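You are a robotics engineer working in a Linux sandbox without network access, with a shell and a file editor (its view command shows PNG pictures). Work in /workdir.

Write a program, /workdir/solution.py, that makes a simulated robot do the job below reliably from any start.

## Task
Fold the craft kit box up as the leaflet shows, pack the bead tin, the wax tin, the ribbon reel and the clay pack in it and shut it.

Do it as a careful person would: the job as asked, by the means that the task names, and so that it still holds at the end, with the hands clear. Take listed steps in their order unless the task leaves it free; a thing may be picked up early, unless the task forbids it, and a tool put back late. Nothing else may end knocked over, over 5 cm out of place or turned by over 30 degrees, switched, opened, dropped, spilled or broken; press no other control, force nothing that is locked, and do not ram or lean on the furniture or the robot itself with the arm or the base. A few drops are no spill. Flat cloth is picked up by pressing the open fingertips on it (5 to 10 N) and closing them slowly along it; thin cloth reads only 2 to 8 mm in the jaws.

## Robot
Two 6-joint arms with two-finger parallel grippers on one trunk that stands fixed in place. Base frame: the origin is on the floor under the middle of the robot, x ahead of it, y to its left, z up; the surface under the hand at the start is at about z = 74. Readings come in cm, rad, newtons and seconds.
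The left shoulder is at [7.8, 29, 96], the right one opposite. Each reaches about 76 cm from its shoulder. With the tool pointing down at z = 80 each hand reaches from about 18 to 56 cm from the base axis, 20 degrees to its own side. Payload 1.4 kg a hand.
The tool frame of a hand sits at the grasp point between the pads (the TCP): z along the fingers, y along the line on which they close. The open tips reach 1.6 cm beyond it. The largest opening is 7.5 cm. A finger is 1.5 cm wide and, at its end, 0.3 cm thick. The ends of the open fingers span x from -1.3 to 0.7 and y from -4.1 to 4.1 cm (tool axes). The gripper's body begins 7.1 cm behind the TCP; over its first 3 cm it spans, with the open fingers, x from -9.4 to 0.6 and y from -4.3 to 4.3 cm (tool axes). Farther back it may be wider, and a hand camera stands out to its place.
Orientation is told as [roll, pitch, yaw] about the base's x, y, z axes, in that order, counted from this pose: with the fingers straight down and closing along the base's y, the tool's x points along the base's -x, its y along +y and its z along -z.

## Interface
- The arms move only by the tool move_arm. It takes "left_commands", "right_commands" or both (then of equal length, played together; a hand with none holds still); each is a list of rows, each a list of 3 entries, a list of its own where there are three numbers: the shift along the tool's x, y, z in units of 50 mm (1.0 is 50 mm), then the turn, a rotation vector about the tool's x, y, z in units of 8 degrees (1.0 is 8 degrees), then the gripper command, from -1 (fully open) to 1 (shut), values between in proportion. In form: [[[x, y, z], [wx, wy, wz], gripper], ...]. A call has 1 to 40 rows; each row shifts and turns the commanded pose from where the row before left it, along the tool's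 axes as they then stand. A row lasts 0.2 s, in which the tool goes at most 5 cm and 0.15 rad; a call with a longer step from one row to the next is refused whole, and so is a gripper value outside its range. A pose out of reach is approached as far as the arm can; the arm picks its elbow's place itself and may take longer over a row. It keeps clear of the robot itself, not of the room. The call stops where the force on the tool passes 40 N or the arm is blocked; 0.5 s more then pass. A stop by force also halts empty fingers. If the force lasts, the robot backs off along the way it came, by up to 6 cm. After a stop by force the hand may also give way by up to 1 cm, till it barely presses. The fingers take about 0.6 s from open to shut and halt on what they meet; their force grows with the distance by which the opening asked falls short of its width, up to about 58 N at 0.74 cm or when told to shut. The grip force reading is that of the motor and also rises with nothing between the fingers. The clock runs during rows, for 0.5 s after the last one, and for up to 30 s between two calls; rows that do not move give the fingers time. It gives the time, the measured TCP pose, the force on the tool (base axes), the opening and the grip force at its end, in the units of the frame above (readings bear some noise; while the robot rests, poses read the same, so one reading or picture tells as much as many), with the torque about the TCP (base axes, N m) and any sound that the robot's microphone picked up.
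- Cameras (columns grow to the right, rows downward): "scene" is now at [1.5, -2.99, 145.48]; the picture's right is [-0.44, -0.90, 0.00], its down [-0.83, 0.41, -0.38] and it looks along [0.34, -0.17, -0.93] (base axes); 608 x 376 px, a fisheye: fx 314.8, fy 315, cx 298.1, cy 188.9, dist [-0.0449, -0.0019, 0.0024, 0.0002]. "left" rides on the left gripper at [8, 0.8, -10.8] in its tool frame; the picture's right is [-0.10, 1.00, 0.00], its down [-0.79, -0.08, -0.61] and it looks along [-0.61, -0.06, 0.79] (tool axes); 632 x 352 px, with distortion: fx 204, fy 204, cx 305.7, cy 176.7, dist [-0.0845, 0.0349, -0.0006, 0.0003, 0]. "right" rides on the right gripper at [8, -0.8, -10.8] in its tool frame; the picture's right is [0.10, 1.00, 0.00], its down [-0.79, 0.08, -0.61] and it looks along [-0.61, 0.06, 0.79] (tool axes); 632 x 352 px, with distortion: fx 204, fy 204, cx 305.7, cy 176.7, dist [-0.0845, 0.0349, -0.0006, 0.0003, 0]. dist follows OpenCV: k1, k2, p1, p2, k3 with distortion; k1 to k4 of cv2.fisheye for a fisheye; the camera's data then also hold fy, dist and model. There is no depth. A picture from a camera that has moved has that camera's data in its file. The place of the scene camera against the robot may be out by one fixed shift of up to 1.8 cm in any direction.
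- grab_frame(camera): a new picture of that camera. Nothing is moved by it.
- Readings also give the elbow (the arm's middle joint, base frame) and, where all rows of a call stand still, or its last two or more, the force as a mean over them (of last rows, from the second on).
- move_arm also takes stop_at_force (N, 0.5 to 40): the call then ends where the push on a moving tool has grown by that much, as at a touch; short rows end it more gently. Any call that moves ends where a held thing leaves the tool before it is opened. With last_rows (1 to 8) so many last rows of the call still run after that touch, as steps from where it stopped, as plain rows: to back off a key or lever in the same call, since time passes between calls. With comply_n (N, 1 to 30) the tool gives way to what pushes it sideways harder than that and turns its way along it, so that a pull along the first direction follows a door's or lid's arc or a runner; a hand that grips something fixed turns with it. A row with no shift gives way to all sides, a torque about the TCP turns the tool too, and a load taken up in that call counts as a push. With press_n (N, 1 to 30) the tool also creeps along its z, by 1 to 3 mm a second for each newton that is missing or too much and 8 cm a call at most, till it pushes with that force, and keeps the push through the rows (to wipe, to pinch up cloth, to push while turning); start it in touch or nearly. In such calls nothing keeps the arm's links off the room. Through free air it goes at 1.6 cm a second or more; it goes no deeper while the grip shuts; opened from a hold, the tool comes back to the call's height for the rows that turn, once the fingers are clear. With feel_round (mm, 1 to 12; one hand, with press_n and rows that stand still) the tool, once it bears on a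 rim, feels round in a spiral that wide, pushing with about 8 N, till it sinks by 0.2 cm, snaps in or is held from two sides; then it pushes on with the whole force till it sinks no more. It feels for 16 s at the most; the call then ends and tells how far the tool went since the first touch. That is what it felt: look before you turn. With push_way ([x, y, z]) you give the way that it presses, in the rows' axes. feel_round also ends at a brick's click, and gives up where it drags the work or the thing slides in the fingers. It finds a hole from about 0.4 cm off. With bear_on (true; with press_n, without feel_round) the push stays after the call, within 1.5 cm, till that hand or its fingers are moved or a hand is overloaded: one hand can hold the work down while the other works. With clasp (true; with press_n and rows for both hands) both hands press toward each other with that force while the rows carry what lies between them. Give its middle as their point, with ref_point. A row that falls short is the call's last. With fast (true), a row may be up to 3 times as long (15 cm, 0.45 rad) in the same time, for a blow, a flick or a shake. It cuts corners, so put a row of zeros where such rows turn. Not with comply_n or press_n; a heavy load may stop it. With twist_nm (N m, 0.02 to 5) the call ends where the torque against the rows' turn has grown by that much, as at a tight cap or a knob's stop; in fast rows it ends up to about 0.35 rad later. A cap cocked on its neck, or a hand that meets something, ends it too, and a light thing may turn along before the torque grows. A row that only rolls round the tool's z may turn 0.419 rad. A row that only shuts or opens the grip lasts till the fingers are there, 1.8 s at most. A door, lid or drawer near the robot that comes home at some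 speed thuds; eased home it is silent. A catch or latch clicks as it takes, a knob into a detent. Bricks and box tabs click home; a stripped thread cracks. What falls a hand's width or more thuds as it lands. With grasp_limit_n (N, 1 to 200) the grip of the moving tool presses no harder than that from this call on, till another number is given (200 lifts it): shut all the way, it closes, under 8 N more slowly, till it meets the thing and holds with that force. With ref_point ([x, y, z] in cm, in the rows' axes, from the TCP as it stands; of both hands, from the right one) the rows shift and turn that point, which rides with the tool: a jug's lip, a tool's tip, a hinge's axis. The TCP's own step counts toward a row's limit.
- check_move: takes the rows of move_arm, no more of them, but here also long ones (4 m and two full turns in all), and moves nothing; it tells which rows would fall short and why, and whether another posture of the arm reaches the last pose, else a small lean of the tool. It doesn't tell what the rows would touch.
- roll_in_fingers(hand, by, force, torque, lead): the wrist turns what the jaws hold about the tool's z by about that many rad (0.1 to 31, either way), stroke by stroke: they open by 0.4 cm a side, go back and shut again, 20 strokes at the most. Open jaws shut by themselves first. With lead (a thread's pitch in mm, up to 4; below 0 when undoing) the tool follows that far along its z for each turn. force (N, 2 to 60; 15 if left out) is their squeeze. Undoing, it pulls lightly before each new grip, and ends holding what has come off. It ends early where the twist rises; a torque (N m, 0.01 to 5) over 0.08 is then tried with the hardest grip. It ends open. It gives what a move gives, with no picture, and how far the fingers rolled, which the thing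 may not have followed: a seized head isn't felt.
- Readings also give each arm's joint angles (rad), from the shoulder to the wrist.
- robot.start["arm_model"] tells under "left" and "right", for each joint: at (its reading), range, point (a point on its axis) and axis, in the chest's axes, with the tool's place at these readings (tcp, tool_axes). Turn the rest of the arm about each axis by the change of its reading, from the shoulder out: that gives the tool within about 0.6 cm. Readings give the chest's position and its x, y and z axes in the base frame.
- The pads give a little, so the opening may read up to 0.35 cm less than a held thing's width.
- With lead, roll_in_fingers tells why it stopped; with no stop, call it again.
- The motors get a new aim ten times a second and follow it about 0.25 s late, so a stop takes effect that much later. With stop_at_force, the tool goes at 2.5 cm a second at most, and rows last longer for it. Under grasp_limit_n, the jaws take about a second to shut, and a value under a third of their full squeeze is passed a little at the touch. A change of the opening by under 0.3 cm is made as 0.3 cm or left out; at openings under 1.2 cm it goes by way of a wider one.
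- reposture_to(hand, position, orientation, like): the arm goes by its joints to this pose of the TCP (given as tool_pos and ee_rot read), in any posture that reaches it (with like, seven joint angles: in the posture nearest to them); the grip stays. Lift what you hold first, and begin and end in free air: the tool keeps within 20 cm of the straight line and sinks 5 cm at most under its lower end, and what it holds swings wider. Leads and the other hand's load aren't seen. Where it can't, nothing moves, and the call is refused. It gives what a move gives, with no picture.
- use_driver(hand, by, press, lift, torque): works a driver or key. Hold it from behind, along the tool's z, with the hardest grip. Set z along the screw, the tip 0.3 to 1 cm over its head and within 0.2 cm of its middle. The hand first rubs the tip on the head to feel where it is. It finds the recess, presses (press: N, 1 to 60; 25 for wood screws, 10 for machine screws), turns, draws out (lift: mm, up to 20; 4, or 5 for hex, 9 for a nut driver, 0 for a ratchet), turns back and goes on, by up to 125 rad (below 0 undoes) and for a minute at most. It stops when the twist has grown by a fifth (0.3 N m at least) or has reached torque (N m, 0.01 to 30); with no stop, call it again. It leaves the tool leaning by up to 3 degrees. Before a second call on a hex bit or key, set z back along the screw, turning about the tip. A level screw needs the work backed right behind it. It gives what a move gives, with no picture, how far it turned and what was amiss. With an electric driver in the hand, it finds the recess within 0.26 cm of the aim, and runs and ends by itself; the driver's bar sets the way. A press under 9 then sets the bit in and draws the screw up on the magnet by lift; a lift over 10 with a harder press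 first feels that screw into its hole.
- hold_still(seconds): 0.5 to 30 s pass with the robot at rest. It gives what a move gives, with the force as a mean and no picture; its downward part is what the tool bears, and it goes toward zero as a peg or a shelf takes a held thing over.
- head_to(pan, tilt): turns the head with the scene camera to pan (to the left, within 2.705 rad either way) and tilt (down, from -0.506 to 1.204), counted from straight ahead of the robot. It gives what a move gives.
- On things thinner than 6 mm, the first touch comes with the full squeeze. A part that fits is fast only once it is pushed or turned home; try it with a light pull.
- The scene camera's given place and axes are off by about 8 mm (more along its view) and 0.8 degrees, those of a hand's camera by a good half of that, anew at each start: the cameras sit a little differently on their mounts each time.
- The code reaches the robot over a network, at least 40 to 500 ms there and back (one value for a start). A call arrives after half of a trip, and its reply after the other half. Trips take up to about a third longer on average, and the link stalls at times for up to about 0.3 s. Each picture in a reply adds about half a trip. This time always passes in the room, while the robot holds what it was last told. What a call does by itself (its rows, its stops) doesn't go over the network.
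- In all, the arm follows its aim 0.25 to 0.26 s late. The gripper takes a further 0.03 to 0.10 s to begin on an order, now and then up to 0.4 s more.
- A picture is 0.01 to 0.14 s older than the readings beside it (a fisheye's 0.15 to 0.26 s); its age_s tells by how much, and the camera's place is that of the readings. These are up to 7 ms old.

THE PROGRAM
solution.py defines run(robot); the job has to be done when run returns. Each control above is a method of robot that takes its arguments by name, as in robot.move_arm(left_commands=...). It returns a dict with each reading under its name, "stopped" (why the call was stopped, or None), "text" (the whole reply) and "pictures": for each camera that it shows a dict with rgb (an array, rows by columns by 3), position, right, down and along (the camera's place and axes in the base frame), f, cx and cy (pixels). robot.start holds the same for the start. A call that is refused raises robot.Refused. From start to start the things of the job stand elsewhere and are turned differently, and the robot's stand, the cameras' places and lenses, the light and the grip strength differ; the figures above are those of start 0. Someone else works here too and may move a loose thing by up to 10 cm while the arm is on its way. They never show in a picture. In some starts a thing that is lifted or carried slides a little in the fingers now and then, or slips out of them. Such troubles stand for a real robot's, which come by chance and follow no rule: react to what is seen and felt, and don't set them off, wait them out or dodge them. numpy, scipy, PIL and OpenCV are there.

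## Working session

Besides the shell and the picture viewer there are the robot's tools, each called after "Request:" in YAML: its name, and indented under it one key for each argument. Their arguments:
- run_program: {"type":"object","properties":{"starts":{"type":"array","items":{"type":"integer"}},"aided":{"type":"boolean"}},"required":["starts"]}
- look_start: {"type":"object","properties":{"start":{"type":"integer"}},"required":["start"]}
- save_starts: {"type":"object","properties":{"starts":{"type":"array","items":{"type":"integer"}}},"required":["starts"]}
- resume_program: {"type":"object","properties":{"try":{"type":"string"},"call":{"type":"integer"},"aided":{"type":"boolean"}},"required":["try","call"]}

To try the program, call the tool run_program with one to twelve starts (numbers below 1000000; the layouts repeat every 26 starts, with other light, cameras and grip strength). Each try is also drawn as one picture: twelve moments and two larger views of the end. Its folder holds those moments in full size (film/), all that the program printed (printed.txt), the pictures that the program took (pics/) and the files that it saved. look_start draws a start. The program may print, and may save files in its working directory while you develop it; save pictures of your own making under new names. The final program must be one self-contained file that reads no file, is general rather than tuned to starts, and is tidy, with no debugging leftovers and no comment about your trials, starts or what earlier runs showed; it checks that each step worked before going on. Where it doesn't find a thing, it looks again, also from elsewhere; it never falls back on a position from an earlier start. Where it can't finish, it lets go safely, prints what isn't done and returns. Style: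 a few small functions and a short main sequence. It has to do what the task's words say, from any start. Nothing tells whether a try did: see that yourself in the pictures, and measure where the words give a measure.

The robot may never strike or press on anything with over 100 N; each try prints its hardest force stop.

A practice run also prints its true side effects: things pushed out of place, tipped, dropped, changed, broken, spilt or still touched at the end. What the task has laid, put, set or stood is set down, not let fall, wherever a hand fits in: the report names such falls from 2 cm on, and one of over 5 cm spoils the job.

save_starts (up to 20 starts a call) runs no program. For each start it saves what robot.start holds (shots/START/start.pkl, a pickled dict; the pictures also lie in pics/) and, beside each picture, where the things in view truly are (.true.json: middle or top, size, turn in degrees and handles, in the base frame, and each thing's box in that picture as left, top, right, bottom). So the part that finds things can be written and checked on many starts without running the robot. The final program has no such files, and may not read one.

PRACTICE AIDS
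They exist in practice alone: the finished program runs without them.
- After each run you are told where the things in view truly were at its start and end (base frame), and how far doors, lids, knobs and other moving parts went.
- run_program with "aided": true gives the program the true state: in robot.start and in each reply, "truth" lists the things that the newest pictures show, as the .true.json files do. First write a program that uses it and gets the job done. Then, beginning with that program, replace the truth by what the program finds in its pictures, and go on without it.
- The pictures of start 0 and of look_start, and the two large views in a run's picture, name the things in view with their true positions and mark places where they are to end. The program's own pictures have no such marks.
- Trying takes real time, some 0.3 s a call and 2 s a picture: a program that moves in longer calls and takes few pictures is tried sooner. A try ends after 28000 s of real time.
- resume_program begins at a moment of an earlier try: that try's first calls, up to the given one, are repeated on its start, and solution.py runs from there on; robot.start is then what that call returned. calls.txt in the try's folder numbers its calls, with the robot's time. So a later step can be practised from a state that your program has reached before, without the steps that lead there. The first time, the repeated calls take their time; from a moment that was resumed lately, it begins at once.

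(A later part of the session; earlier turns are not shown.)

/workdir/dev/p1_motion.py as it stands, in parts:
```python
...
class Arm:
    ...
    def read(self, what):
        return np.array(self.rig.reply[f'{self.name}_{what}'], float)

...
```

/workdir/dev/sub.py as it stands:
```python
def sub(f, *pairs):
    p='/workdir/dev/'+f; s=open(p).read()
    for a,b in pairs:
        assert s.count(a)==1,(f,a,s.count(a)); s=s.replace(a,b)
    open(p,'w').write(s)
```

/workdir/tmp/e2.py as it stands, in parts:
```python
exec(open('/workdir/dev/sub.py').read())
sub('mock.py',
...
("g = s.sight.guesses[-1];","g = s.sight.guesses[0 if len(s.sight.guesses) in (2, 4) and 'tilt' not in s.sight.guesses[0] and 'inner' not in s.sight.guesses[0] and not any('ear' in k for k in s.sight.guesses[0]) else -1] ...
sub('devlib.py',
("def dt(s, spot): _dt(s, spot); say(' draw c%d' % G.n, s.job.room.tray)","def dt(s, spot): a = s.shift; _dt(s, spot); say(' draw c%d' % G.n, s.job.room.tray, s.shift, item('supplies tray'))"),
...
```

```bash
cd /workdir; python3 - <<'EOF'
src=open('tmp/e2.py').read()
i=src.index("sub('devlib.py'")
exec(open('/workdir/dev/sub.py').read())
try: exec(src[i:])
except AssertionError as e: print(e)
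EOF
diff dev/devlib.py dev/bak059/devlib.py | head -5; cat dev/p3_vision.py
```

```text
('devlib.py', "def dt(s, spot): _dt(s, spot); say(' draw c%d' % G.n, s.job.room.tray)", 0)


# ---------------------------------------------------------------- seeing

FINGER_ENDS = np.array([[0.68, -3.93, 1.6], [0.68, 3.93, 1.6]])
UNKNOWNS = ['x', 'y', 'yaw', 'tilt', *PANELS]
CAMERAS = {name: slice(len(UNKNOWNS) + 9 * i, len(UNKNOWNS) + 9 * i + 9) for i, name in enumerate(('scene', 'left', 'right'))}


class View:
    """A picture, the axes about which its camera may be turned amiss, and the balls of the arms that hide things in it."""

    def __init__(self, camera, picture, pivots, axes, balls):
        self.camera, self.picture, self.pivots, self.turns, self.balls = camera, picture, pivots, axes, balls
        self.rgb = picture['rgb'].astype(np.float32)
        logs = np.log(cv2.GaussianBlur(self.rgb, (0, 0), 0.7) + 25)
        pink = logs[..., 0] + logs[..., 2] - 2 * logs[..., 1]
        black, white = (cv2.morphologyEx(mask.astype(np.uint8), cv2.MORPH_OPEN, np.ones((4, 4)))
                        for mask in ((self.rgb.max(-1) < 75) & (pink < 0.15), self.rgb.min(-1) > 243))
        self.maps = np.dstack([np.clip(pink, -0.2, 0.4), logs.mean(-1), 1 - cv2.dilate(black, np.ones((5, 5))), 1 - white]).astype(np.float32)
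        self.correct(np.zeros(9))

    def correct(self, error):
        """Sets the camera's pose from its errors: six turns in degrees and a shift."""
        self.eye, self.axes = self.picture['position'], np.array([self.picture[k] for k in ('right', 'down', 'along')]).T
        for pivot, R in zip(self.pivots[::-1], Rotation.from_rotvec(self.turns * np.radians(error[:6, None])).as_matrix()[::-1]):
            self.eye, self.axes = pivot + R @ (self.eye - pivot), R @ self.axes
        self.eye = self.eye + error[6:]
        return self

    def pixels(self, points):
        x, y, z = np.moveaxis((points - self.eye) @ self.axes, -1, 0)
        r, k = np.hypot(x, y) + 1e-9, self.picture['dist']
        if self.picture['model'] == 'radial':
            a = np.minimum(r / np.maximum(z, 1e-3), 3)
            bent = a * (1 + a * a * (k[0] + a * a * k[1]))
        else:
            a = np.arctan2(r, z)
            bent = a * np.polyval([*k[::-1], 1], a * a)
        return np.stack([self.picture['f'] * bent * x / r + self.picture['cx'], self.picture['fy'] * bent * y / r + self.picture['cy']], -1)

    def sample(self, points, maps):
        return cv2.remap(maps, self.pixels(points).astype(np.float32), None, cv2.INTER_LINEAR)

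    def clear(self, points):
        """Which points neither an arm nor the arms' mount hides."""
        rays, far = unit(points - self.eye), np.linalg.norm(points - self.eye, axis=-1)
        ahead = np.clip(rays @ (self.balls - self.eye).T, 0, far[:, None])
        gaps = np.linalg.norm(self.eye + ahead[..., None] * rays[:, None] - self.balls, axis=-1)
        radii = np.tile(RADII, 2) + 0.4
        behind = self.eye[0] + rays[:, 0] * (MOUNT[1] - self.eye[2]) / np.minimum(rays[:, 2], -1e-3) < MOUNT[0]
        return (gaps > radii)[:, np.linalg.norm(self.balls - self.eye, axis=-1) > 7.5].all(1) & ~(behind & (self.eye[2] > MOUNT[1]))

    def unhidden(self, *things, margin=1.2):
        """1 in the pixels that show neither an arm nor one of these sets of points."""
        mask = np.ones(self.rgb.shape[:2], np.float32)
        sizes = self.picture['f'] * (np.tile(RADII, 2) + margin) / np.linalg.norm(self.balls - self.eye, axis=-1)
        for (x, y), size in zip(self.pixels(self.balls).astype(int).tolist(), sizes):
            if size < 65:
                cv2.circle(mask, (x, y), int(size), 0, -1)
        for points in things:
            cv2.fillConvexPoly(mask, cv2.convexHull(self.pixels(points).astype(np.int32)), 0)
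        return mask

    def pinkness(self, white=0.0):
        """Above 0 on the card, below 0 on bright things of other colours, 0 where the picture tells nothing."""
        pink, lit, tinted = (self.maps[..., i] for i in (0, 2, 3))
        return np.tanh((pink - float(np.median(pink[lit * tinted > 0])) - 0.1) / 0.1) * lit * tinted + white * (1 - tinted)


def finger_ends(view, p, R):
    """The pixels of the ends of the open fingers, where both stand out against a bright ground."""
    found = []
    for x, y in np.round(view.pixels(p + FINGER_ENDS @ R.T)).astype(int):
        patch = cv2.resize(view.rgb[y - 22:y + 30, x - 24:x + 24, 0], None, fx=4, fy=4, interpolation=cv2.INTER_CUBIC)
        dark, bright = np.percentile(patch[-30:], 10), np.percentile(patch[:100], 30)
        _, labels, stats, _ = cv2.connectedComponentsWithStats((patch < 0.55 * dark + 0.45 * bright).astype(np.uint8))
        if bright < dark + 40 or len(stats) < 2:
            return None
        rows, columns = np.nonzero(labels == 1 + stats[1:, 4].argmax())
        top = rows < rows.min() + 8
        if rows.min() < 16 or np.ptp(columns[top]) > 32:
            return None
        found.append(vec(x - 24, y - 22) + (vec(columns[top].mean(), rows.min()) - 1.5) / 4)
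    return np.array(found)


def locate(layers, inside, outside, ranges, steps, allowed=lambda poses: True):
    """The x, y and yaw within the ranges at which a pattern stands out most, and by how much.

    layers are (view, map) pairs; the maps are to be high at the points inside and low at those outside."""
    points = np.vstack([inside, outside])
    weights = np.concatenate([np.full(len(inside), 1 / len(inside)), np.full(len(outside), -1 / len(outside))])

    def score(poses):
        placed = points @ turn(2, -poses[:, 2]) + np.pad(poses[:, None, :2], ((0, 0), (0, 0), (0, 1)))
        return sum(view.sample(placed, image) for view, image in layers) @ weights * allowed(poses)

    poses = np.array(list(product(*(np.arange(low, high + 1e-6, step) for (low, high), step in zip(ranges, steps)))))
    around = np.array(list(product((-1, 0, 1), repeat=3))) * np.multiply(steps, np.ptp(ranges, axis=1) > 0)
    for shrink in (2, 4, 8, 16, 32):
        scores = np.concatenate([score(part) for part in np.array_split(poses, len(poses) // 2000 + 1)])
        best = poses[np.argsort(-scores)[:12]]
        poses = np.unique((best[:, None] + around / shrink).reshape(-1, 3), axis=0)
    return best[0], scores.max()


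def first_hits(frames, eye, rays):
    """The panel that each ray meets first (or -1), and how far off."""
    depth = np.full((len(PANELS), len(rays)), np.inf)
    for n, (R, t, (_, _, _, outline)) in enumerate(zip(*frames, PANELS.values())):
        start, way = (eye - t) @ R, rays @ R
        far = (np.sign(start[2]) * CARD / 2 - start[2]) / (way[:, 2] + 1e-9)
        corners = np.array(outline)
        edges, to = np.roll(corners, -1, 0) - corners, (start[:2] + far[:, None] * way[:, :2])[:, None] - corners
        sides = edges[:, 0] * to[..., 1] - edges[:, 1] * to[..., 0]
        depth[n] = np.where(((sides > 0).all(1) | (sides < 0).all(1)) & (far > 0), far, np.inf)
    return np.where(np.isfinite(depth.min(0)), depth.argmin(0), -1), depth.min(0)


def seen_edges(frames, view):
    """The edge points in view: place, a pixel's step out of the panel, panel, and whether the background lies beyond."""
    points, along, panel = EDGES
    R, t = frames[0][panel], frames[1][panel]
    normal = R[..., 2] * np.sign(np.sum((view.eye - t) * R[..., 2], -1))[:, None]
    outward = apply(R, points - MIDDLES[panel])
    points = apply(R, points) + t + normal * CARD / 2
    ray, far = unit(points - view.eye), np.linalg.norm(points - view.eye, axis=-1)
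    out = unit(np.cross(ray, apply(R, along)))
    out *= np.sign(np.sum(out * outward, -1))[:, None]
    inner, _ = first_hits(frames, view.eye, unit(points - 0.06 * out - view.eye))
    outer, beyond = first_hits(frames, view.eye, unit(points + 0.45 * out - view.eye))
    flush = (np.abs(np.sum(frames[0][outer][..., 2] * normal, -1)) > 0.93) & (beyond < far + 1.2)
    keep = (inner == panel) & ((outer < 0) | ~flush & (beyond > far - 0.6)) & view.clear(points)
    return points[keep], out[keep] * far[keep, None] / view.picture['f'], panel[keep], outer[keep] < 0


def edge_offsets(view, points, out, rim, scale):
    """How many pixels farther out the picture shows each edge, how sure and how sharp that is, and whether it can tell."""
    reach = int(2 * scale.max()) + 1
    offsets = np.arange(-reach - 1, reach + 2.0)
    profile = np.moveaxis(view.sample(points[:, None] + out[:, None] * np.arange(-reach - 1, reach + 4.0)[:, None], view.maps), -1, 0)
    (pink, light, lit), tinted = profile[:3, :, :-2], profile[3, :, 4:]
    usual = np.interp(light[:, 1:-1], (5.25, 5.55), (0.2, 0.08))
    fade, shade = np.tanh(np.maximum(pink[:, :-2] - pink[:, 2:], 0) / usual), np.abs(light[:, :-2] - light[:, 2:])
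    strength = np.where(rim[:, None], fade, 0.5 * np.tanh(fade + 3 * shade))
    known, offsets = lit[:, :-2] * lit[:, 2:] * tinted, offsets[1:-1]
    weights = strength ** 2 * known * np.exp(-0.5 * (offsets / scale[:, None]) ** 2)
    total = weights.sum(1) + 1e-6
    miss = weights @ offsets / total
    return miss, total / (total + 0.1), np.sum(weights * (offsets - miss[:, None]) ** 2, 1) / total, known[:, reach]


Fit = namedtuple('Fit', 'support share box errors doubt')


def fit(start, errors, doubt, view):
    """Moves the box, its creases and the camera onto the picture's edges, each as far as the doubt about it allows."""
    box, change, prior, own = start, np.zeros(len(doubt)), np.linalg.inv(doubt), CAMERAS[view.camera]
    least = np.full(len(doubt), -np.inf)
    least[3:len(UNKNOWNS)] = [-(30 if 'ear' in name else 2) - angle for name, angle in {'tilt': start.tilt, **start.angles}.items()]
    for narrowing in (1.6, 1.6, 1.1, 0.8, 0.55, 0.4, 0.28, 0.2, 0.12, 0.06, 0):
        R, t = frames = box.frames()
        points, out, panel, rim = seen_edges(frames, view.correct((errors + change)[own]))
        if len(points) < 10:
            return Fit(0, 0, start, errors, doubt)
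        pull = out / np.sum(out ** 2, -1)[:, None]
        spin = lambda axis, about: np.radians(np.sum(np.cross(axis, points[:, None] - about) * pull[:, None], -1))
        J = np.zeros((len(points), len(doubt)))
        J[:, :len(UNKNOWNS)] = np.hstack([pull[:, :2], spin(Z, vec(box.x, box.y, 0)),
                                          spin(box.R[:, 1], box.world(vec(7.65, 0, 0))) * ~MOVED_BY[panel, list(PANELS).index('back'), None],
                                          spin(apply(R, HINGES[:, 1]), apply(R, HINGES[:, 0]) + t) * MOVED_BY[panel]])
        J[:, own] = -np.hstack([spin(view.turns, view.pivots), pull])
        scale = np.clip(narrowing * np.sqrt(np.sum(J @ doubt * J, 1)), 1.5, 24)
        miss, sure, blur, known = edge_offsets(view, points, out, rim, scale)
        weight = trust = sure * np.where(rim, 1, np.clip((10 - scale) / 6, 0, 1)) / (2 + blur + 0.3 * scale ** 2) / 2
        for _ in range(3):
            H = J.T @ (J * weight[:, None]) + prior
            step = np.linalg.solve(H, J.T @ (weight * miss) - prior @ change)
            weight = trust / (1 + ((miss - J @ step) / (0.5 * scale + 0.5)) ** 2)
        change = np.maximum(change + step, least)
        box = start.changed(dict(zip(UNKNOWNS, change)))
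    pixels = view.pixels(points)
    crowd = np.exp(-np.sum((pixels[:, None] - pixels) ** 2, -1) / 18).sum(1)
    support = known / crowd @ (sure - np.where(rim, 0.45, 0.3)) - 0.25 * change @ prior @ change
    return Fit(support, known @ (sure > 0.5) / max(known.sum(), 30), box, errors + change, np.linalg.inv(H))


class Sight:
    """What is believed of the box and of the errors of the arms and the cameras, with the doubt about it all."""

    def __init__(self, rig):
        self.rig, self.box, self.guesses, self.fingers = rig, Box(0, 0, 0), ({},), {'left': [], 'right': []}
        joints = [0.8, 1.1, 1.1, 1.8, 1.6, 3, 0.3, 0.3, 0.3]
        self.doubt = np.diag(np.square([0.1] * len(UNKNOWNS) + [0.8, 0.8, 0.8, 0.01, 0.01, 0.01, 1, 1, 1] + joints * 2))
        self.errors = np.zeros(len(self.doubt))

    def view(self, camera):
        picture = self.rig.picture(camera)
        balls = np.vstack([arm.balls()[0] for arm in self.rig.arms])
        if camera == 'scene':
            view = View(camera, picture, np.tile(picture['position'], (6, 1)), np.tile(np.eye(3), (2, 1)), balls)
        else:
            arm = getattr(self.rig, camera)
            view = View(camera, picture, *forward(arm.side, inverse(arm.side, *arm.reading()))[2:], balls)
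            self.remount(view, arm)
        return view.correct(self.errors[CAMERAS[camera]])

    def remount(self, view, arm):
        """Shifts a hand camera on its mount so that it sees the fingers' ends where they are."""
        (p, R), seen = arm.reading(), self.fingers[arm.name]
        ends = finger_ends(view, p, R) if arm.width() > OPEN - 0.06 else None
        if ends is not None:
            seen.append(ends)
        if seen:
            shift = least_squares(lambda m: (view.pixels(p + (FINGER_ENDS - m) @ R.T) - np.median(seen, 0)).ravel(), np.zeros(3)).x
            view.picture = {**view.picture, 'position': view.picture['position'] + R @ shift}

    def expect(self, box=None, guesses=({},), place=0.0, **doubts):
        """Sets what the next look starts from: guesses at the angles, and more doubt about the place (cm) and the named angles."""
        doubts = {'x': place, 'y': place, 'yaw': 4 * place, **doubts}
        self.box, self.guesses = box or self.box, guesses
        self.doubt = self.doubt + np.diag(np.square([doubts.get(name, 0) for name in UNKNOWNS] + [0] * 27))

    def follow(self, box, views):
        """Fits a guess to one view after the other: the support for it, the views that agree, and the belief that results."""
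        support, seen, errors, doubt = 0, 0, self.errors, self.doubt
        for view in views:
            drift = np.zeros(len(doubt))
            drift[CAMERAS[view.camera]] = (view.camera != 'scene') * vec(0.03, 0.03, 0.03, 0.2, 0.2, 0.2, 0.12, 0.12, 0.12)
            found = fit(box, errors, doubt + np.diag(drift ** 2), view)
            support += found.support
            if found.share > 0.55:
                seen, (box, errors, doubt) = seen + 1, found[2:]
        return support, seen, (box, errors, doubt)

    def update(self, views):
        """Takes the guess that the views support most, the whole scene first if the place is in doubt; tells whether the box was seen."""
        views = sorted(views, key=lambda view: (view.camera == 'scene') != (self.doubt[0, 0] > 1))
        _, seen, belief = max((self.follow(self.box.folded(**guess), views) for guess in self.guesses), key=lambda option: option[0])
        if seen:
            (box, self.errors, self.doubt), self.guesses = belief, ({},)
            self.box = box.folded(tilt=0) if box.tilt < box.angles['back'] + 8 else box.folded(back=0)
        for arm in self.rig.arms:
            error = self.errors[CAMERAS[arm.name]]
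            arm.offsets, arm.shift = np.radians(error[:6]), error[6:]
        for view in views:
            view.correct(self.errors[CAMERAS[view.camera]])
        return seen > 0

    def search(self, scene, *views):
        """Looks for the box, folded as it is believed to be, all over the table."""
        shape = self.box.moved()
        points, out, _, rim = seen_edges(shape.frames(), Overhead(scene.picture))
        points, out = points[rim][::4], unit(out[rim][::4])
        (x, y, yaw), _ = locate([(scene, scene.pinkness())], np.vstack([points - 1.2 * out, points - 3.5 * out]), points + 1.5 * out,
                                [(18, 62), (-10, 38), (-120, 130)], (2, 2, 10))
        self.expect(shape.moved(x, y, yaw), self.guesses, place=1)
        return self.update([scene, *views])


class Overhead:
    """A view from far above."""

    def __init__(self, picture):
        self.eye, self.picture, self.clear = vec(0, 0, 900), picture, lambda points: True
```

```bash
cd /workdir; cat dev/p4_planning.py dev/p5_1flaps.py
```

```text
# ---------------------------------------------------------------- the room and the planner

# How far each point of the box's rim may lie beyond the table's edge.
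OVERHANG = 2.5 + np.maximum(-7.65 - EDGES[0][::SPARSE, 0], 0)


def square(half, z):
    return np.array([(s * half, t * half, z) for s, t in ((1, 1), (1, -1), (-1, -1), (-1, 1))])


def put(place, points):
    return points @ turn(2, place[2]).T + vec(*place[:2], 0)


def within(place, points):
    return (points - vec(*place[:2], TABLE)) @ turn(2, place[2])


def find_tray(view, ranges=((25, 75), (-42, 20), (0, 89))):
    """The tray is a dark square with the bright table all round it."""
    ring = lambda half: np.array([a + (b - a) * t for a, b in zip(square(half, TABLE + 0.5), np.roll(square(half, TABLE + 0.5), 1, 0))
                                  for t in np.arange(0, 1, 0.2)])
    light = view.maps[..., 1]
    dark = np.clip(float(np.percentile(light, 70)) - 0.25 - light, -0.25, 0.25) * view.unhidden()
    place, contrast = locate([(view, dark)], ring(9.3), ring(11.7), ranges, (1.5, 1.5, 9))
    return place if contrast > 0.22 else None


def find_leaflet(views, blank):
    """The leaflet leans back and bears rows of pink drawings."""
    face = lambda spots: np.array([(0.45 * up - 9.65, left, TABLE + 0.89 * up) for left, up in spots])
    drawings = [*product((-15.6, -5.2, 5.2, 15.6), (14.5, 23)), *product((-12, -9, 9, 12), (4, 7))]
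    paper = [*product((-20.3, -10.4, 0, 10.4, 20.3), (14.5, 23)), *product((-19, -4, 0, 4, 19), (3, 8)), *product((-15.6, -5.2, 5.2, 15.6), (10.2, 19))]
    layers = [(view, np.maximum(view.pinkness(white=-1), -0.5) * view.unhidden(blank.rim())) for view in views]
    beside = lambda poses: (np.abs((blank.rim()[::2] - poses[:, None]) @ turn(2, poses[:, 2]))[..., :2] > (8, 19.5)).any(-1).all(-1)
    place, contrast = locate(layers, face(drawings), face(paper), [(5, 70), (40, 70), (-30, 70)], (2, 2, 5), beside)
    return place if contrast > 0.3 else None


def find_table(view, blank):
    """How far the bright table is seen to go from the blank towards the robot."""
    points = blank.origin + turn(2, np.arange(100, 281, 5))[:, None, :, 0] * np.arange(8, 40, 0.5)[:, None]
    light, seen = view.sample(points, view.maps[..., 1]), view.clear(points.reshape(-1, 3)).reshape(len(points), -1)
    bright = (light > np.percentile(light[seen], 50) - 0.33) & seen
    return points[np.arange(len(points)), np.maximum(np.cumprod(bright, 1).sum(1) - 4, 0)]


class Room:
    """What the hands and the box have to keep clear of, and the part of the table that is sure to be there."""

    def __init__(self, tray, leaflet, table):
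        self.tray, self.leaflet, self.heap = tray, leaflet, 2.2
        corners = put(tray, square(10.5, 0))
        known = np.vstack([corners, put(leaflet, square(1, 0) * (9.6, 21, 0)), table])
        hull = ConvexHull(np.vstack([known, known + turn(2, leaflet[2]) @ vec(20, 0, 0)])[:, :2])
        self.table, self.wall = hull.equations, min(corners[:, 1].min() - 3, -39)

    def clearance(self, points, tray=True):
        """How far points are from where they must not be."""
        x, y, z = np.moveaxis(points, -1, 0)
        mount = np.hypot(np.maximum(x - MOUNT[0], 0), np.maximum(np.abs(z - MOUNT[1] + 2) - 2, 0)) - 3
        a, b, c = np.moveaxis(within(self.leaflet, points), -1, 0)
        leaflet = np.max([0.89 * (-9.65 - a) + 0.45 * c, a - 11, np.abs(b) - 21, c - 26.5], 0) - 2.5
        a, b, c = np.moveaxis(np.abs(within(self.tray, points)), -1, 0)
        supplies = np.max([a - 10.5, b - 10.5, c - self.heap], 0) - 1
        return np.min([mount, leaflet, y - self.wall] + [supplies] * tray, 0)

    def crowding(self, rim):
        return np.maximum(-self.clearance(rim).min(-1), 0)

    def strain(self, rim):
        """How badly a box with this rim is placed: too near to something, or far over the table's edge."""
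        beyond = (rim[..., :2] @ self.table[:, :2].T + self.table[:, 2]).max(-1)
        return 1.5 * self.crowding(rim) + np.where(rim[..., 2] < TABLE + 1, beyond - OVERHANG, 0).max(-1, initial=0)


def carried(way, box, goal):
    return way._replace(at=goal.world(box.local(way.at)), R=goal.R @ box.R.T @ way.R, force=goal.R @ box.R.T @ way.force)


class Plan(namedtuple('Plan', 'cost arm ways notes balls')):
    """One hand's ways for a box at the origin."""

    def at(self, box):
        return [carried(way, Box(0, 0, 0), Box(box.x, box.y, box.yaw)) for way in self.ways]

    def crowded(self, balls=None):
        """The plan made dearer for coming near to the other arm, which has these balls or else is at home."""
        other = self.arm.rig.other(self.arm)
        balls = arm_balls(other.side, other.solve(other.home), OPEN) if balls is None else balls
        return self._replace(cost=self.cost + 15 * max(2.5 - apart(self.balls, balls), 0))


def cheapest(plans):
    return min(plans, key=lambda plan: plan.cost)


class Moves:
    """The alternatives for one hand's part in a step: (cost, ways, notes) for a box at the origin.

    avoid tells how far points are from what the hand must not touch; abreast ways are played along with the other hand's."""

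    def __init__(self, options, avoid=None, tray=True, sides=(1, -1), abreast=False):
        costs, self.ways, self.notes = zip(*options)
        self.at, self.R, self.off, self.width, self.force = (np.array([[way[i] for way in ways] for ways in self.ways]) for i in range(5))
        balls = hand_balls(self.at - apply(self.R, self.off), self.R, self.width)
        low = (balls[..., 2] - HAND[:, 3] - TABLE)[..., HAND[:, 3] > 0.9].min((1, 2))
        self.costs, self.tray, self.sides, self.abreast = costs + 15 * np.maximum(1.5 - low, 0), tray, sides, abreast
        if avoid:
            self.costs += 30 * np.maximum(0.5 - (avoid(balls) - HAND[:, 3]).min((1, 2)), 0)

    def shun(self, plan):
        """Makes the alternatives dearer that turn the hand much as this one does."""
        self.costs += 12 * (np.sum(self.R[:, 1] * plan.ways[1].R, (1, 2)) > 2.2)

    def reach(self, arm, places, ways=slice(None)):
        """The joint angles and aims for each place of the box and each alternative, and the cost with the joints' ranges."""
        R, shift = turn(2, places[:, 2])[:, None, None], places[:, None, None] * (1, 1, 0)
        at, R, off, force = apply(R, self.at[:, ways]) + shift, R @ self.R[:, ways], self.off[:, ways], apply(R, self.force[:, ways])
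        q, aim = loaded(arm.side, at, R, off, force) if self.force.any() else [inverse(arm.side, at - apply(R, off), R)] * 2
        spare, stretched = np.minimum(slack(q), slack(aim)).min(2), np.maximum(0.85 - q[..., 2].min(2), 0)
        return q, aim, self.costs + 200 * np.maximum(0.2 - spare, 0) + 50 * stretched + 1000 * ((spare < 0.02) | (arm.side not in self.sides))

    def estimate(self, arm, places):
        """Roughly the least cost at each of many places, going only by how the shoulder sees the box."""
        x, y = (places[:, :2] - (6, 30 * arm.side)).T
        seen, index = np.unique(np.round([np.hypot(x, y) / 3, (places[:, 2] - np.degrees(np.arctan2(y, x))) / 15]), axis=1, return_inverse=True)
        ahead = np.stack([6 + 3 * seen[0], np.full_like(seen[0], 30 * arm.side), 15 * seen[1]], -1)
        return np.concatenate([self.reach(arm, part, slice(1, None, 2))[2].min(1) for part in np.array_split(ahead, 8) if len(part)])[index.ravel()]

    def plans(self, arm, boxes, room, count=6):
        """The best few for an arm in this room, if the box is at any of these places."""
        q, aim, costs = self.reach(arm, np.array([(box.x, box.y, box.yaw) for box in boxes]))
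        likely = np.argsort(costs.max(0))[:10 * count]
        balls = arm_balls(arm.side, np.concatenate([aim, q])[:, likely], self.width[likely])
        lead = np.linalg.norm(balls[:len(boxes), ..., FINGER_BALL, :] - balls[len(boxes):, ..., FINGER_BALL, :], axis=-1).max((0, 2))
        costs = costs.max(0)[likely] + 20 * np.maximum((RADII - room.clearance(balls, self.tray)).max((0, 2, 3)), 0) + 10 * np.maximum(lead - LEAD, 0)
        return [Plan(costs[i], arm, self.ways[likely[i]], self.notes[likely[i]], balls[:, i]) for i in np.argsort(costs)[:count]]

    def best(self, arms, boxes, room):
        return cheapest(plan.crowded() for arm in arms for plan in self.plans(arm, boxes, room))


def share_out(rig, room, box, parts, helper=None):
    """The cheapest plans for one hand's parts of a step, after that for the other hand's help if any, and their cost."""
    options = []
    for arm in rig.arms:
        ranked = [part.plans(arm, [box], room) for part in parts]
        for aid in helper.plans(rig.other(arm), [box], room) if helper else [None]:
            beside = aid and (aid.balls if helper.abreast else aid.balls[:, -1:])
            plans = [aid] * bool(aid) + [cheapest(plan.crowded(beside) for plan in choice) for choice in ranked]
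            options.append((sum(plan.cost for plan in plans), plans))
    return min(options, key=lambda option: option[0])


def blend(a, b, t):
    return a.moved(a.x + (b.x - a.x) * t, a.y + (b.y - a.y) * t, a.yaw + (b.yaw - a.yaw) * t)


def upright(box):
    return [s for s, side in SIDES.items() if box.angles[side] > 60]


def places(room, box, shapes=()):
    """Places to which the box could be slid, and what that costs; shapes are what it is to be folded into there."""
    turns = np.arange(-180, 181, 10) if upright(box) else np.zeros(1)
    grid = np.array(list(product(np.arange(19, 59, 3.0), np.arange(-9, 34, 3.0), box.yaw + turns)))
    now = vec(box.x, box.y, box.yaw)
    costs = np.linalg.norm((grid - now) * (0.25, 0.25, 0.08), axis=1)
    costs += 6 + 99 * (costs < 0.6) + np.maximum(np.abs(grid[:, 2] - box.yaw) - 100, 0) / 8
    for t, shape in [(1, shape) for shape in (box, *shapes)] + [(t, box) for t in np.arange(0.1, 0.9, 0.11)]:
        there = now + (grid - now) * t
        rims = shape.moved().rim() @ turn(2, -there[:, 2]) + there[:, None] * (1, 1, 0)
        costs += 20 * (room.strain(rims) if t == 1 else np.maximum(room.crowding(rims) - room.crowding(box.rim()), 0))
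        grid, costs = grid[costs < 60], costs[costs < 60]
    return grid, costs


def pose(pitch=0, roll=0, yaw=0, heading=0):
    """The turn of a tool that points down, is spun by yaw, then rolled and pitched forward along a heading."""
    return turn(2, heading) @ turn(1, -pitch) @ turn(0, roll) @ turn(2, yaw)


def lifted(way, z):
    return way._replace(at=vec(*way.at[:2], max(way.at[2], TABLE + z)), force=np.zeros(3))


def wall_grip(box, s, u, pitch, flip, roll, push, tilts):
    """Ways from above a side wall to a pinch on it, on through the tilts that the box may then be given, and to pushing it down."""
    R, leaning = turn(0, -s * roll) @ pose(pitch, yaw=flip), box.folded(**{SIDES[s]: 90 - roll})
    top, at = box.on(SIDES[s], u, s * 13.45), leaning.on(SIDES[s], u, s * 10.95)
    return [box.way(top + 3.5 * R[:, 2], R, 4), box.way(top - R[:, 2], R, 4), box.way(at, R, 3),
            *(box.folded(tilt).way(at, R, 0) for tilt in (box.tilt, *tilts)), box.way(at, R, 0, (0, 0, -push))]


def wall_grips(box, sides, spots=(-2, 2), rolls=(5,), push=0, courses=((0, ()),), shapes=()):
    """courses are (cost, tilts); the hand keeps clear of the rest of the box, also of these shapes that it is folded into meanwhile."""
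    options = [(cost + abs(pitch) / 10 + abs(roll - 5) / 5, wall_grip(box, s, u, pitch, flip, roll, push, tilts), (s, 87 - roll, tilts))
               for s, u, flip, pitch, roll, (cost, tilts) in product(sides, spots, (0, 180), range(-45, 46, 15), rolls, courses)]
    panels = [panel for panel in PANELS if 'side' not in panel and ('ear' not in panel or box.angles[panel] > 30)]
    return Moves(options, lambda balls: np.hstack([box.distance(balls[:, :4], panels)] + [shape.distance(balls[:, -1:], panels) - 0.8 for shape in shapes]))


def handles(box):
    """Ways to get hold of the box in order to slide it: pinching a side that stands, or else pressing on the flat blank."""
    if upright(box):
        return wall_grips(box, upright(box))
    return Moves([(pitch / 10, [box.way(vec(u, 0, z), pose(pitch, heading=heading), 6, (0, 0, -push)) for z, push in ((8, 0), (1.2, 0), (0.3, 9))], None)
                  for u, heading, pitch in product((-2.5, 2.5, 18), range(-180, 180, 20), (0, 15, 30))])


class Job:
    """The robot with what it knows of the box and the room."""

    def __init__(self, robot):
        self.rig = Rig(robot)
        self.sight, self.room, self.first_view, self.overfolds = Sight(self.rig), None, None, Counter()

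    @property
    def box(self):
        return self.sight.box

    def survey(self):
        """Finds the blank, the tray and the leaflet."""
        self.rig.call('head_to', pan=0.8, tilt=1.0)
        views = [self.sight.view('left'), self.sight.view('scene')]
        for pan, out in ((0.15, 28), (0.3, 22), (0.0, 31)):
            for arm in self.rig.arms:
                arm.anchor()
                arm.go(lifted(arm.way, 20), arm.home._replace(at=vec(29, out * arm.side, TABLE + 24)), step=3)
            self.rig.call('head_to', pan=pan, tilt=1.1)
            scene = self.sight.view('scene')
            views.append(self.sight.view('left'))
            if self.sight.search(scene, views[-1]) and (tray := find_tray(scene)) is not None:
                views = [view.correct(self.sight.errors[CAMERAS[view.camera]]) for view in views + [scene]]
                if (leaflet := find_leaflet(views, self.box)) is not None:
                    self.room, self.first_view = Room(tray, leaflet, find_table(scene, self.box)), scene
                    return
        raise Failed('the blank, the tray or the leaflet was not found')

    def look(self, *arms, scene=True):
        """Brings the belief up to date; where no camera finds the box as expected, looks for it all over the table."""
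        hands = [self.sight.view(arm.name) for arm in arms or self.busy()]
        whole = [self.sight.view('scene')] if scene else []
        if not self.sight.update(hands + whole) and not self.sight.search(*whole or [self.sight.view('scene')], *hands):
            raise Halted('the box is not seen')

    def busy(self):
        return [arm for arm in self.rig.arms if np.linalg.norm(arm.way.at - arm.home.at) > 2]

    def withdraw(self):
        """Lets go and takes the hands up and away; if they are in each other's way, to the side first."""
        for aside in (0, 3, 5, 8):
            for arm in self.busy():
                arm.anchor()
            for arm in self.busy():
                with suppress(Halted):
                    arm.grip(np.clip(arm.width() + 2, 4, OPEN))
                    arm.go(lifted(arm.way._replace(at=arm.way.at + vec(0, aside * arm.side, 0)), 12), step=2)
            for arm in self.busy():
                with suppress(Halted):
                    self.park(arm)

    def complete(self, what, done, work, tries):
        """Works and looks till the box is as it should be."""
        for _ in range(tries):
            try:
                if self.sight.guesses != ({},):
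                    self.look()
                if done():
                    return
                work()
                self.look()
            except Halted:
                self.withdraw()
                self.sight.expect(guesses=(*self.sight.guesses, {}), place=1.5)
        if not done():
            raise Failed(what)

    def travel(self, arm, goal, step=4.5, berth=1.2):
        """Takes a hand to a way by its joints, as low over the box and the room as is safe."""
        other = self.rig.other(arm)
        fixed = other.balls()[:, None]

        def route(z, back):
            stops = [arm.here(goal), lifted(arm.here(goal), z), lifted(goal, z), goal]
            if back:
                stops.insert(2, goal._replace(at=vec(30, 20 * arm.side, TABLE + z), R=pose(10, heading=-20 * arm.side) @ DOWN))
            q = np.clip([arm.solve(way) for way in stops], LOW + 0.02, HIGH - 0.02)
            return np.vstack([np.linspace(a, b, int(np.abs(b - a).max() / 0.1) + 2)[1:] for a, b in zip(q, q[1:])])

        def risk(q):
            balls = arm_balls(arm.side, q, max(goal.width, arm.way.width)) + arm.shift
            near = np.maximum(RADII - np.minimum(self.room.clearance(balls), self.box.distance(balls) - berth), 0).max(1)
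            return near.sum() + max(2.5 - apart(balls, fixed), 0) * 10 + 0.03 * len(q)

        q = min((route(z, back) for z in (0, 9, 13, 18, 24) for back in (False, True)[:1 + (z > 9)]), key=risk)
        p, R = forward(arm.side, q)[:2]
        arm.go(*(goal._replace(at=p[i] + arm.shift + R[i] @ goal.off, R=R[i]) for i in range(len(q))), step=step)

    def park(self, arm):
        if arm in self.busy():
            self.travel(arm, arm.home._replace(width=arm.way.width))

    def approach(self, plan, alone=True, berth=1.2):
        """Brings a hand to its plan's first way and looks at the box from there; gives the ways for where the box is."""
        if alone:
            self.park(self.rig.other(plan.arm))
        for _ in range(3):
            before = self.box
            self.travel(plan.arm, plan.at(before)[0], berth=berth)
            self.sight.expect(place=0.15)
            self.look(plan.arm, scene=False)
            if np.abs(self.box.rim() - before.rim()).max() < 2.5:
                break
        return plan.at(self.box)

    def take(self, plan):
        """Gets hold of the box; a side that is pinched comes to stand as the jaws do."""
        *ways, last = self.approach(plan)
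        plan.arm.go(*ways[:4], step=1.5, still=2 * (last.width == 0), grasp_limit_n=200)
        if last.width == 0:
            s, angle, _ = plan.notes
            if self.box.angles['front'] < 80:
                self.sight.expect(self.box.folded(**{SIDES[s]: angle}), **{SIDES[s]: 5})
            if plan.arm.width() > 1.5:
                raise Halted('the pinch has missed')
        if last.force.any():
            plan.arm.go(last)

    def let_go(self, arm):
        free = arm.way._replace(force=np.zeros(3))
        opened = free._replace(width=np.clip(arm.width() + 2, 3, OPEN))
        arm.go(free, opened, opened, opened, opened._replace(at=free.at - 6 * free.R[:, 2]), step=1.5)

    def slide(self, plan, goal):
        self.take(plan)
        start, held = self.box, plan.arm.way
        drag = 0.5 * np.linalg.norm(held.force) * unit(goal.origin - start.origin)
        self.sight.expect(goal, place=1.5)
        plan.arm.go(*(carried(held, start, blend(start, goal, t))._replace(force=held.force + drag) for t in np.linspace(0, 1, 9)), step=1.3)
        self.let_go(plan.arm)
        self.look()

    def first_slide(self, grips, goal):
        """What it costs to take the box to a place with one grip or else two, and the first grip with the place that it leads to."""
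        stops = [blend(self.box, goal, t) for t in (0, 0.25, 0.5, 0.75, 1)]
        grip = grips.best(self.rig.arms, stops[::2], self.room)
        if grip.cost < 60:
            return grip.cost / 2, grip, goal
        first, second = (grips.best(self.rig.arms, part, self.room) for part in (stops[:3], stops[2:]))
        return min((grip.cost / 2, grip, goal), (20 + (first.cost + second.cost) / 2, first, stops[2]), key=lambda option: option[0])

    def better_place(self, least, parts, helper, shapes):
        """A grip and a place to slide the box to, such that the slide and the step together cost less than this."""
        box, grips, move = self.box, handles(self.box.moved()), None
        grid, costs = places(self.room, box, shapes)
        hopes = costs + np.min([sum(part.estimate(arm, grid) for part in parts) + (helper.estimate(self.rig.other(arm), grid) if helper else 0)
                                for arm in self.rig.arms], 0) if len(grid) else costs
        for _ in range(50):
            if not len(grid) or hopes.min() > least - 2:
                break
            i = hopes.argmin()
            goal = box.moved(*grid[i])
            cost = costs[i] + share_out(self.rig, self.room, goal, parts, helper)[0]
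            if cost < least:
                effort, *first = self.first_slide(grips, goal)
                cost += effort
                if cost < least:
                    least, move = cost, first
            hopes += 0.5 * np.clip(cost - hopes[i], 0, 40) * np.exp(-np.sum(((grid - grid[i]) / (5, 5, 15)) ** 2, 1))
            hopes[i] = np.inf
        return move

    def arrange(self, *parts, helper=None, shapes=(), content=8):
        """Slides the box to where these parts of a step are done best, if that is worth while; gives their plans."""
        floor = sum(part.costs.min() for part in parts + (helper,) * bool(helper))
        for attempt in range(4):
            box = self.box
            cost, plans = share_out(self.rig, self.room, box, parts, helper)
            cost += 20 * max([self.room.strain(shape.moved(box.x, box.y, box.yaw).rim()) for shape in shapes], default=0)
            if attempt == 3 or cost < floor + content + 8 * attempt or not (move := self.better_place(cost - 8 * attempt, parts, helper, shapes)):
                break
            self.slide(*move)
        if cost > 120:
            raise Failed('no place was found where the hands can reach the box')
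        return plans


# ---------------------------------------------------------------- flaps: the sides, the lid's wings and its tuck

# The middle of each flap's crease, the heading from there to its free edge, and its length.
FLAPS = {'left side': ((0, 8.65), 90, 4.8), 'right side': ((0, -8.65), -90, 4.8),
         'left wing': ((21.3, 8.2), 90, 3.9), 'right wing': ((21.3, -8.2), -90, 3.9), 'tuck': ((26.75, 0), 0, 4.05)}
WINGS, PRESS = ('left wing', 'right wing'), 24


class Pincer:
    """Open jaws across a crease: the inner finger pins the card, the outer one works the flap."""

    def __init__(self, box, flap, shift, flip, slant):
        (u, v), heading, self.length = FLAPS[flap]
        self.box, self.flap, self.flip, self.slant, self.axes = box.folded(tilt=0), flap, flip, slant, turn(2, heading)
        self.crease = vec(u, v, 0) + shift * self.axes[:, 1]

    def way(self, behind, z, tilt, width, press=0.0, pull=0.0):
        """The inner finger is so far behind the crease, and the hand is tilted so that the outer finger rises."""
        R = self.axes @ turn(1, -tilt) @ turn(2, 90 * self.flip) @ turn(1, -self.slant)
        return self.box.way(self.crease + self.axes @ vec(-behind, 0, z), R, width, self.axes @ vec(-pull, 0, -press), finger(width, self.flip))

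    def descent(self, behind, tilt, slope=None):
        """Ways down onto the card; a lid that stands up at this slope is taken down round its crease."""
        slope = 0 if 'side' in self.flap else self.box.angles['back'] if slope is None else slope
        ways = [(self.way(behind, z, tilt, OPEN), share * slope) for z, share in ((7 - slope / 12, 1), (1.3, 1), (1.3, 0.5), (1.3, 0))]
        return [way._replace(at=self.box.folded(tilt=-angle).world(self.box.local(way.at))) for way, angle in ways]

    def behind(self, arm):
        return (self.crease - self.box.local(arm.point(finger(arm.width(), self.flip)))) @ self.axes[:, 0]

    def narrowest(self, behind, tilt):
        """The tuck holds the lid shut by its spring, so it must not be folded much beyond a right angle."""
        return (self.flap == 'tuck') * ((behind - 0.7) * np.cos(np.radians(tilt)) + 4 * np.sin(np.radians(tilt)))


def pincers(box, flap):
    options = []
    for notes in product((0, -2, 2, -4, 4)[:3 if 'wing' in flap else 5], (1, -1), range(-20, 41, 10)):
        pincer, near = Pincer(box, flap, *notes), 6.5 - FLAPS[flap][2]
        ways = [pincer.descent(near, -2)[0], pincer.way(near, 0.3, -2, OPEN, PRESS), pincer.way(near, 0.3, 40, 6, PRESS, 3),
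                pincer.way(4.8, 0.3, 38, 2, PRESS)]
        options.append((abs(notes[0]) + abs(notes[2] - 5) * 0.3, ways, notes))
    standing = [panel for panel in WALLS if 'side' not in flap and panel not in (flap, 'lid', 'back') and box.angles[panel] > 30]
    return Moves(options, standing and (lambda balls: box.folded(back=0, tilt=max(box.tilt, box.angles['back'])).distance(balls[:, 1:], standing)))


def catch(arm, pincer, angle, squeeze=16, top=40, gap=1.0, pull=4):
    """Squeezes the edge of a low flap towards its crease and tilts the hand, so that the flap comes up with it."""
    way, length, a = pincer.way, pincer.length, np.radians(angle)
    behind = min(OPEN - gap - length * np.cos(a), length + 0.3)
    arm.go(*pincer.descent(behind, -2.3), way(behind, 0.3, -2.3, OPEN, PRESS), step=1.3, grasp_limit_n=200)
    arm.go(arm.way._replace(width=OPEN - gap - 1.6), step=9, still=3, grasp_limit_n=squeeze)
    behind, reach, ways = pincer.behind(arm), np.clip(arm.width() - length * np.cos(a), 0.5, 5), []
    for tilt in np.linspace(0, top, 5)[1:]:
        t, least = np.radians(tilt), pincer.narrowest(behind, tilt)
        width = max(reach * np.cos(t) + np.sqrt(max(length ** 2 - (length * np.sin(a) + reach * np.sin(t)) ** 2, 0)), least)
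        ways.append(way(behind, 0.3, tilt, width, PRESS, pull)._replace(width=max(width - 1.2, least)))
    arm.go(*ways, step=0.5)
    least = pincer.narrowest(behind, 35)
    arm.go(way(behind, 0.3, 35, max(least, 1.8), PRESS, pull)._replace(width=least), step=0.6, still=3)
    release(arm, pincer, behind, PRESS / 2)


def overfold(arm, pincer):
    """Folds a standing flap far over, since it springs back by two fifths; a wing is laid right down."""
    way, behind, flat = pincer.way, 4.9, 'wing' in pincer.flap
    press = 20 if flat else PRESS
    arm.go(*pincer.descent(behind, 15), way(behind, 0.3, 16, OPEN, press), step=1.3, grasp_limit_n=200 if flat else 18)
    if flat:
        level = way(behind, 0.3, 0, 2.5, press)
        arm.go(way(behind, 0.3, 28, 5.5, press), way(behind, 0.3, 28, 3.6, press), way(behind, 0.3, 20, 2.6, press),
               level._replace(at=level.at + level.R @ (TIP - level.off), off=TIP), way(behind, 0.3, 25, 2.6, 0.7 * press), step=0.5)
    else:
        arm.go(way(behind, 0.3, 35, 5, press), way(behind, 0.3, 35, 2.5, press)._replace(width=0), step=0.6, still=3)
    release(arm, pincer, behind, 0.7 * press)


def release(arm, pincer, behind, press):
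    """Lets a flap spring back slowly; let go at once, it would swing past its rest."""
    way, width = pincer.way, max(arm.width(), 2.6)
    arm.go(way(behind, 0.3, 28, width, press), step=1.5, grasp_limit_n=200)
    arm.go(*(way(behind, 0.3, tilt, max(wider, width), press) for tilt, wider in ((28, 4.6), (22, 6), (20, OPEN))), step=0.3)
    arm.go(way(behind, 1, 20, OPEN), *pincer.descent(behind, 10, 30)[2::-1], step=2)


def rests(box):
    """Once its back is creased, the box rests either on its base or on its lid."""
    slope = box.tilt + box.angles['back']
    return [{}] if slope < 15 else [dict(tilt=0, back=slope), dict(tilt=slope, back=0)]


def raise_flap(job, flap, least):
    """Folds a flap up till it stays at this angle."""
    def work():
        plan, = job.arrange(pincers(job.box.moved(), flap), shapes=[job.box.folded(0, back=0)] * ('side' not in flap))
        job.approach(plan)
        pincer, angle = Pincer(job.box, flap, *plan.notes), job.box.angles[flap]
        guesses = [{**rest, flap: a} for rest in rests(job.box) for a in range(0, 100, 15)]
        job.sight.expect(guesses=guesses, place=0.5, tilt=3 * ('side' not in flap), back=3 * ('side' not in flap), **{flap: 9})
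        if angle < 50:
            catch(plan.arm, pincer, max(angle, 0))
        else:
            overfold(plan.arm, pincer)
            job.overfolds[flap] += 1

    job.complete(f'the {flap} is not up', lambda: job.box.angles[flap] >= least - 4 * job.overfolds[flap], work, 12)


def raise_flaps(job, flaps, least):
    for flap in sorted(flaps, key=lambda flap: share_out(job.rig, job.room, job.box, [pincers(job.box.moved(), flap)])[0]):
        raise_flap(job, flap, least)


def fold_lid_flaps(job):
    """The wings are checked again after the tuck, since the hand works close by them."""
    raise_flaps(job, WINGS, 90)
    raise_flap(job, 'tuck', 38)
    for wing in WINGS:
        job.sight.expect(guesses=[{}, *({wing: angle} for angle in (30, 50, 70))], **{wing: 6})
        raise_flap(job, wing, 88)
```

```bash
cd /workdir; grep -n "draw c" dev/devlib.py dev/x3.py | cat -A | cut -c1-200; grep -n "_dt" dev/*.py | cut -c1-150; wc -l dev/devlib.py dev/x3.py
```

```text
dev/x3.py:29:def dt(s, spot): _dt(s, spot); say(' draw c%d' % G.n, s.job.room.tray)$
dev/mock.py:54:_dt = Packer.draw_tray
dev/mock.py:55:def dt(s, spot): s.job.notes.append('DRAW'); s.rig.robot.tag = 'draw'; _dt(s, spot)
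dev/x3.py:24:_pu, _ld, _dt = Packer.pick_up, Packer.lay_down, Packer.draw_tray
dev/x3.py:29:def dt(s, spot): _dt(s, spot); say(' draw c%d' % G.n, s.job.room.tray)
  96 dev/devlib.py
  47 dev/x3.py
 143 total
```

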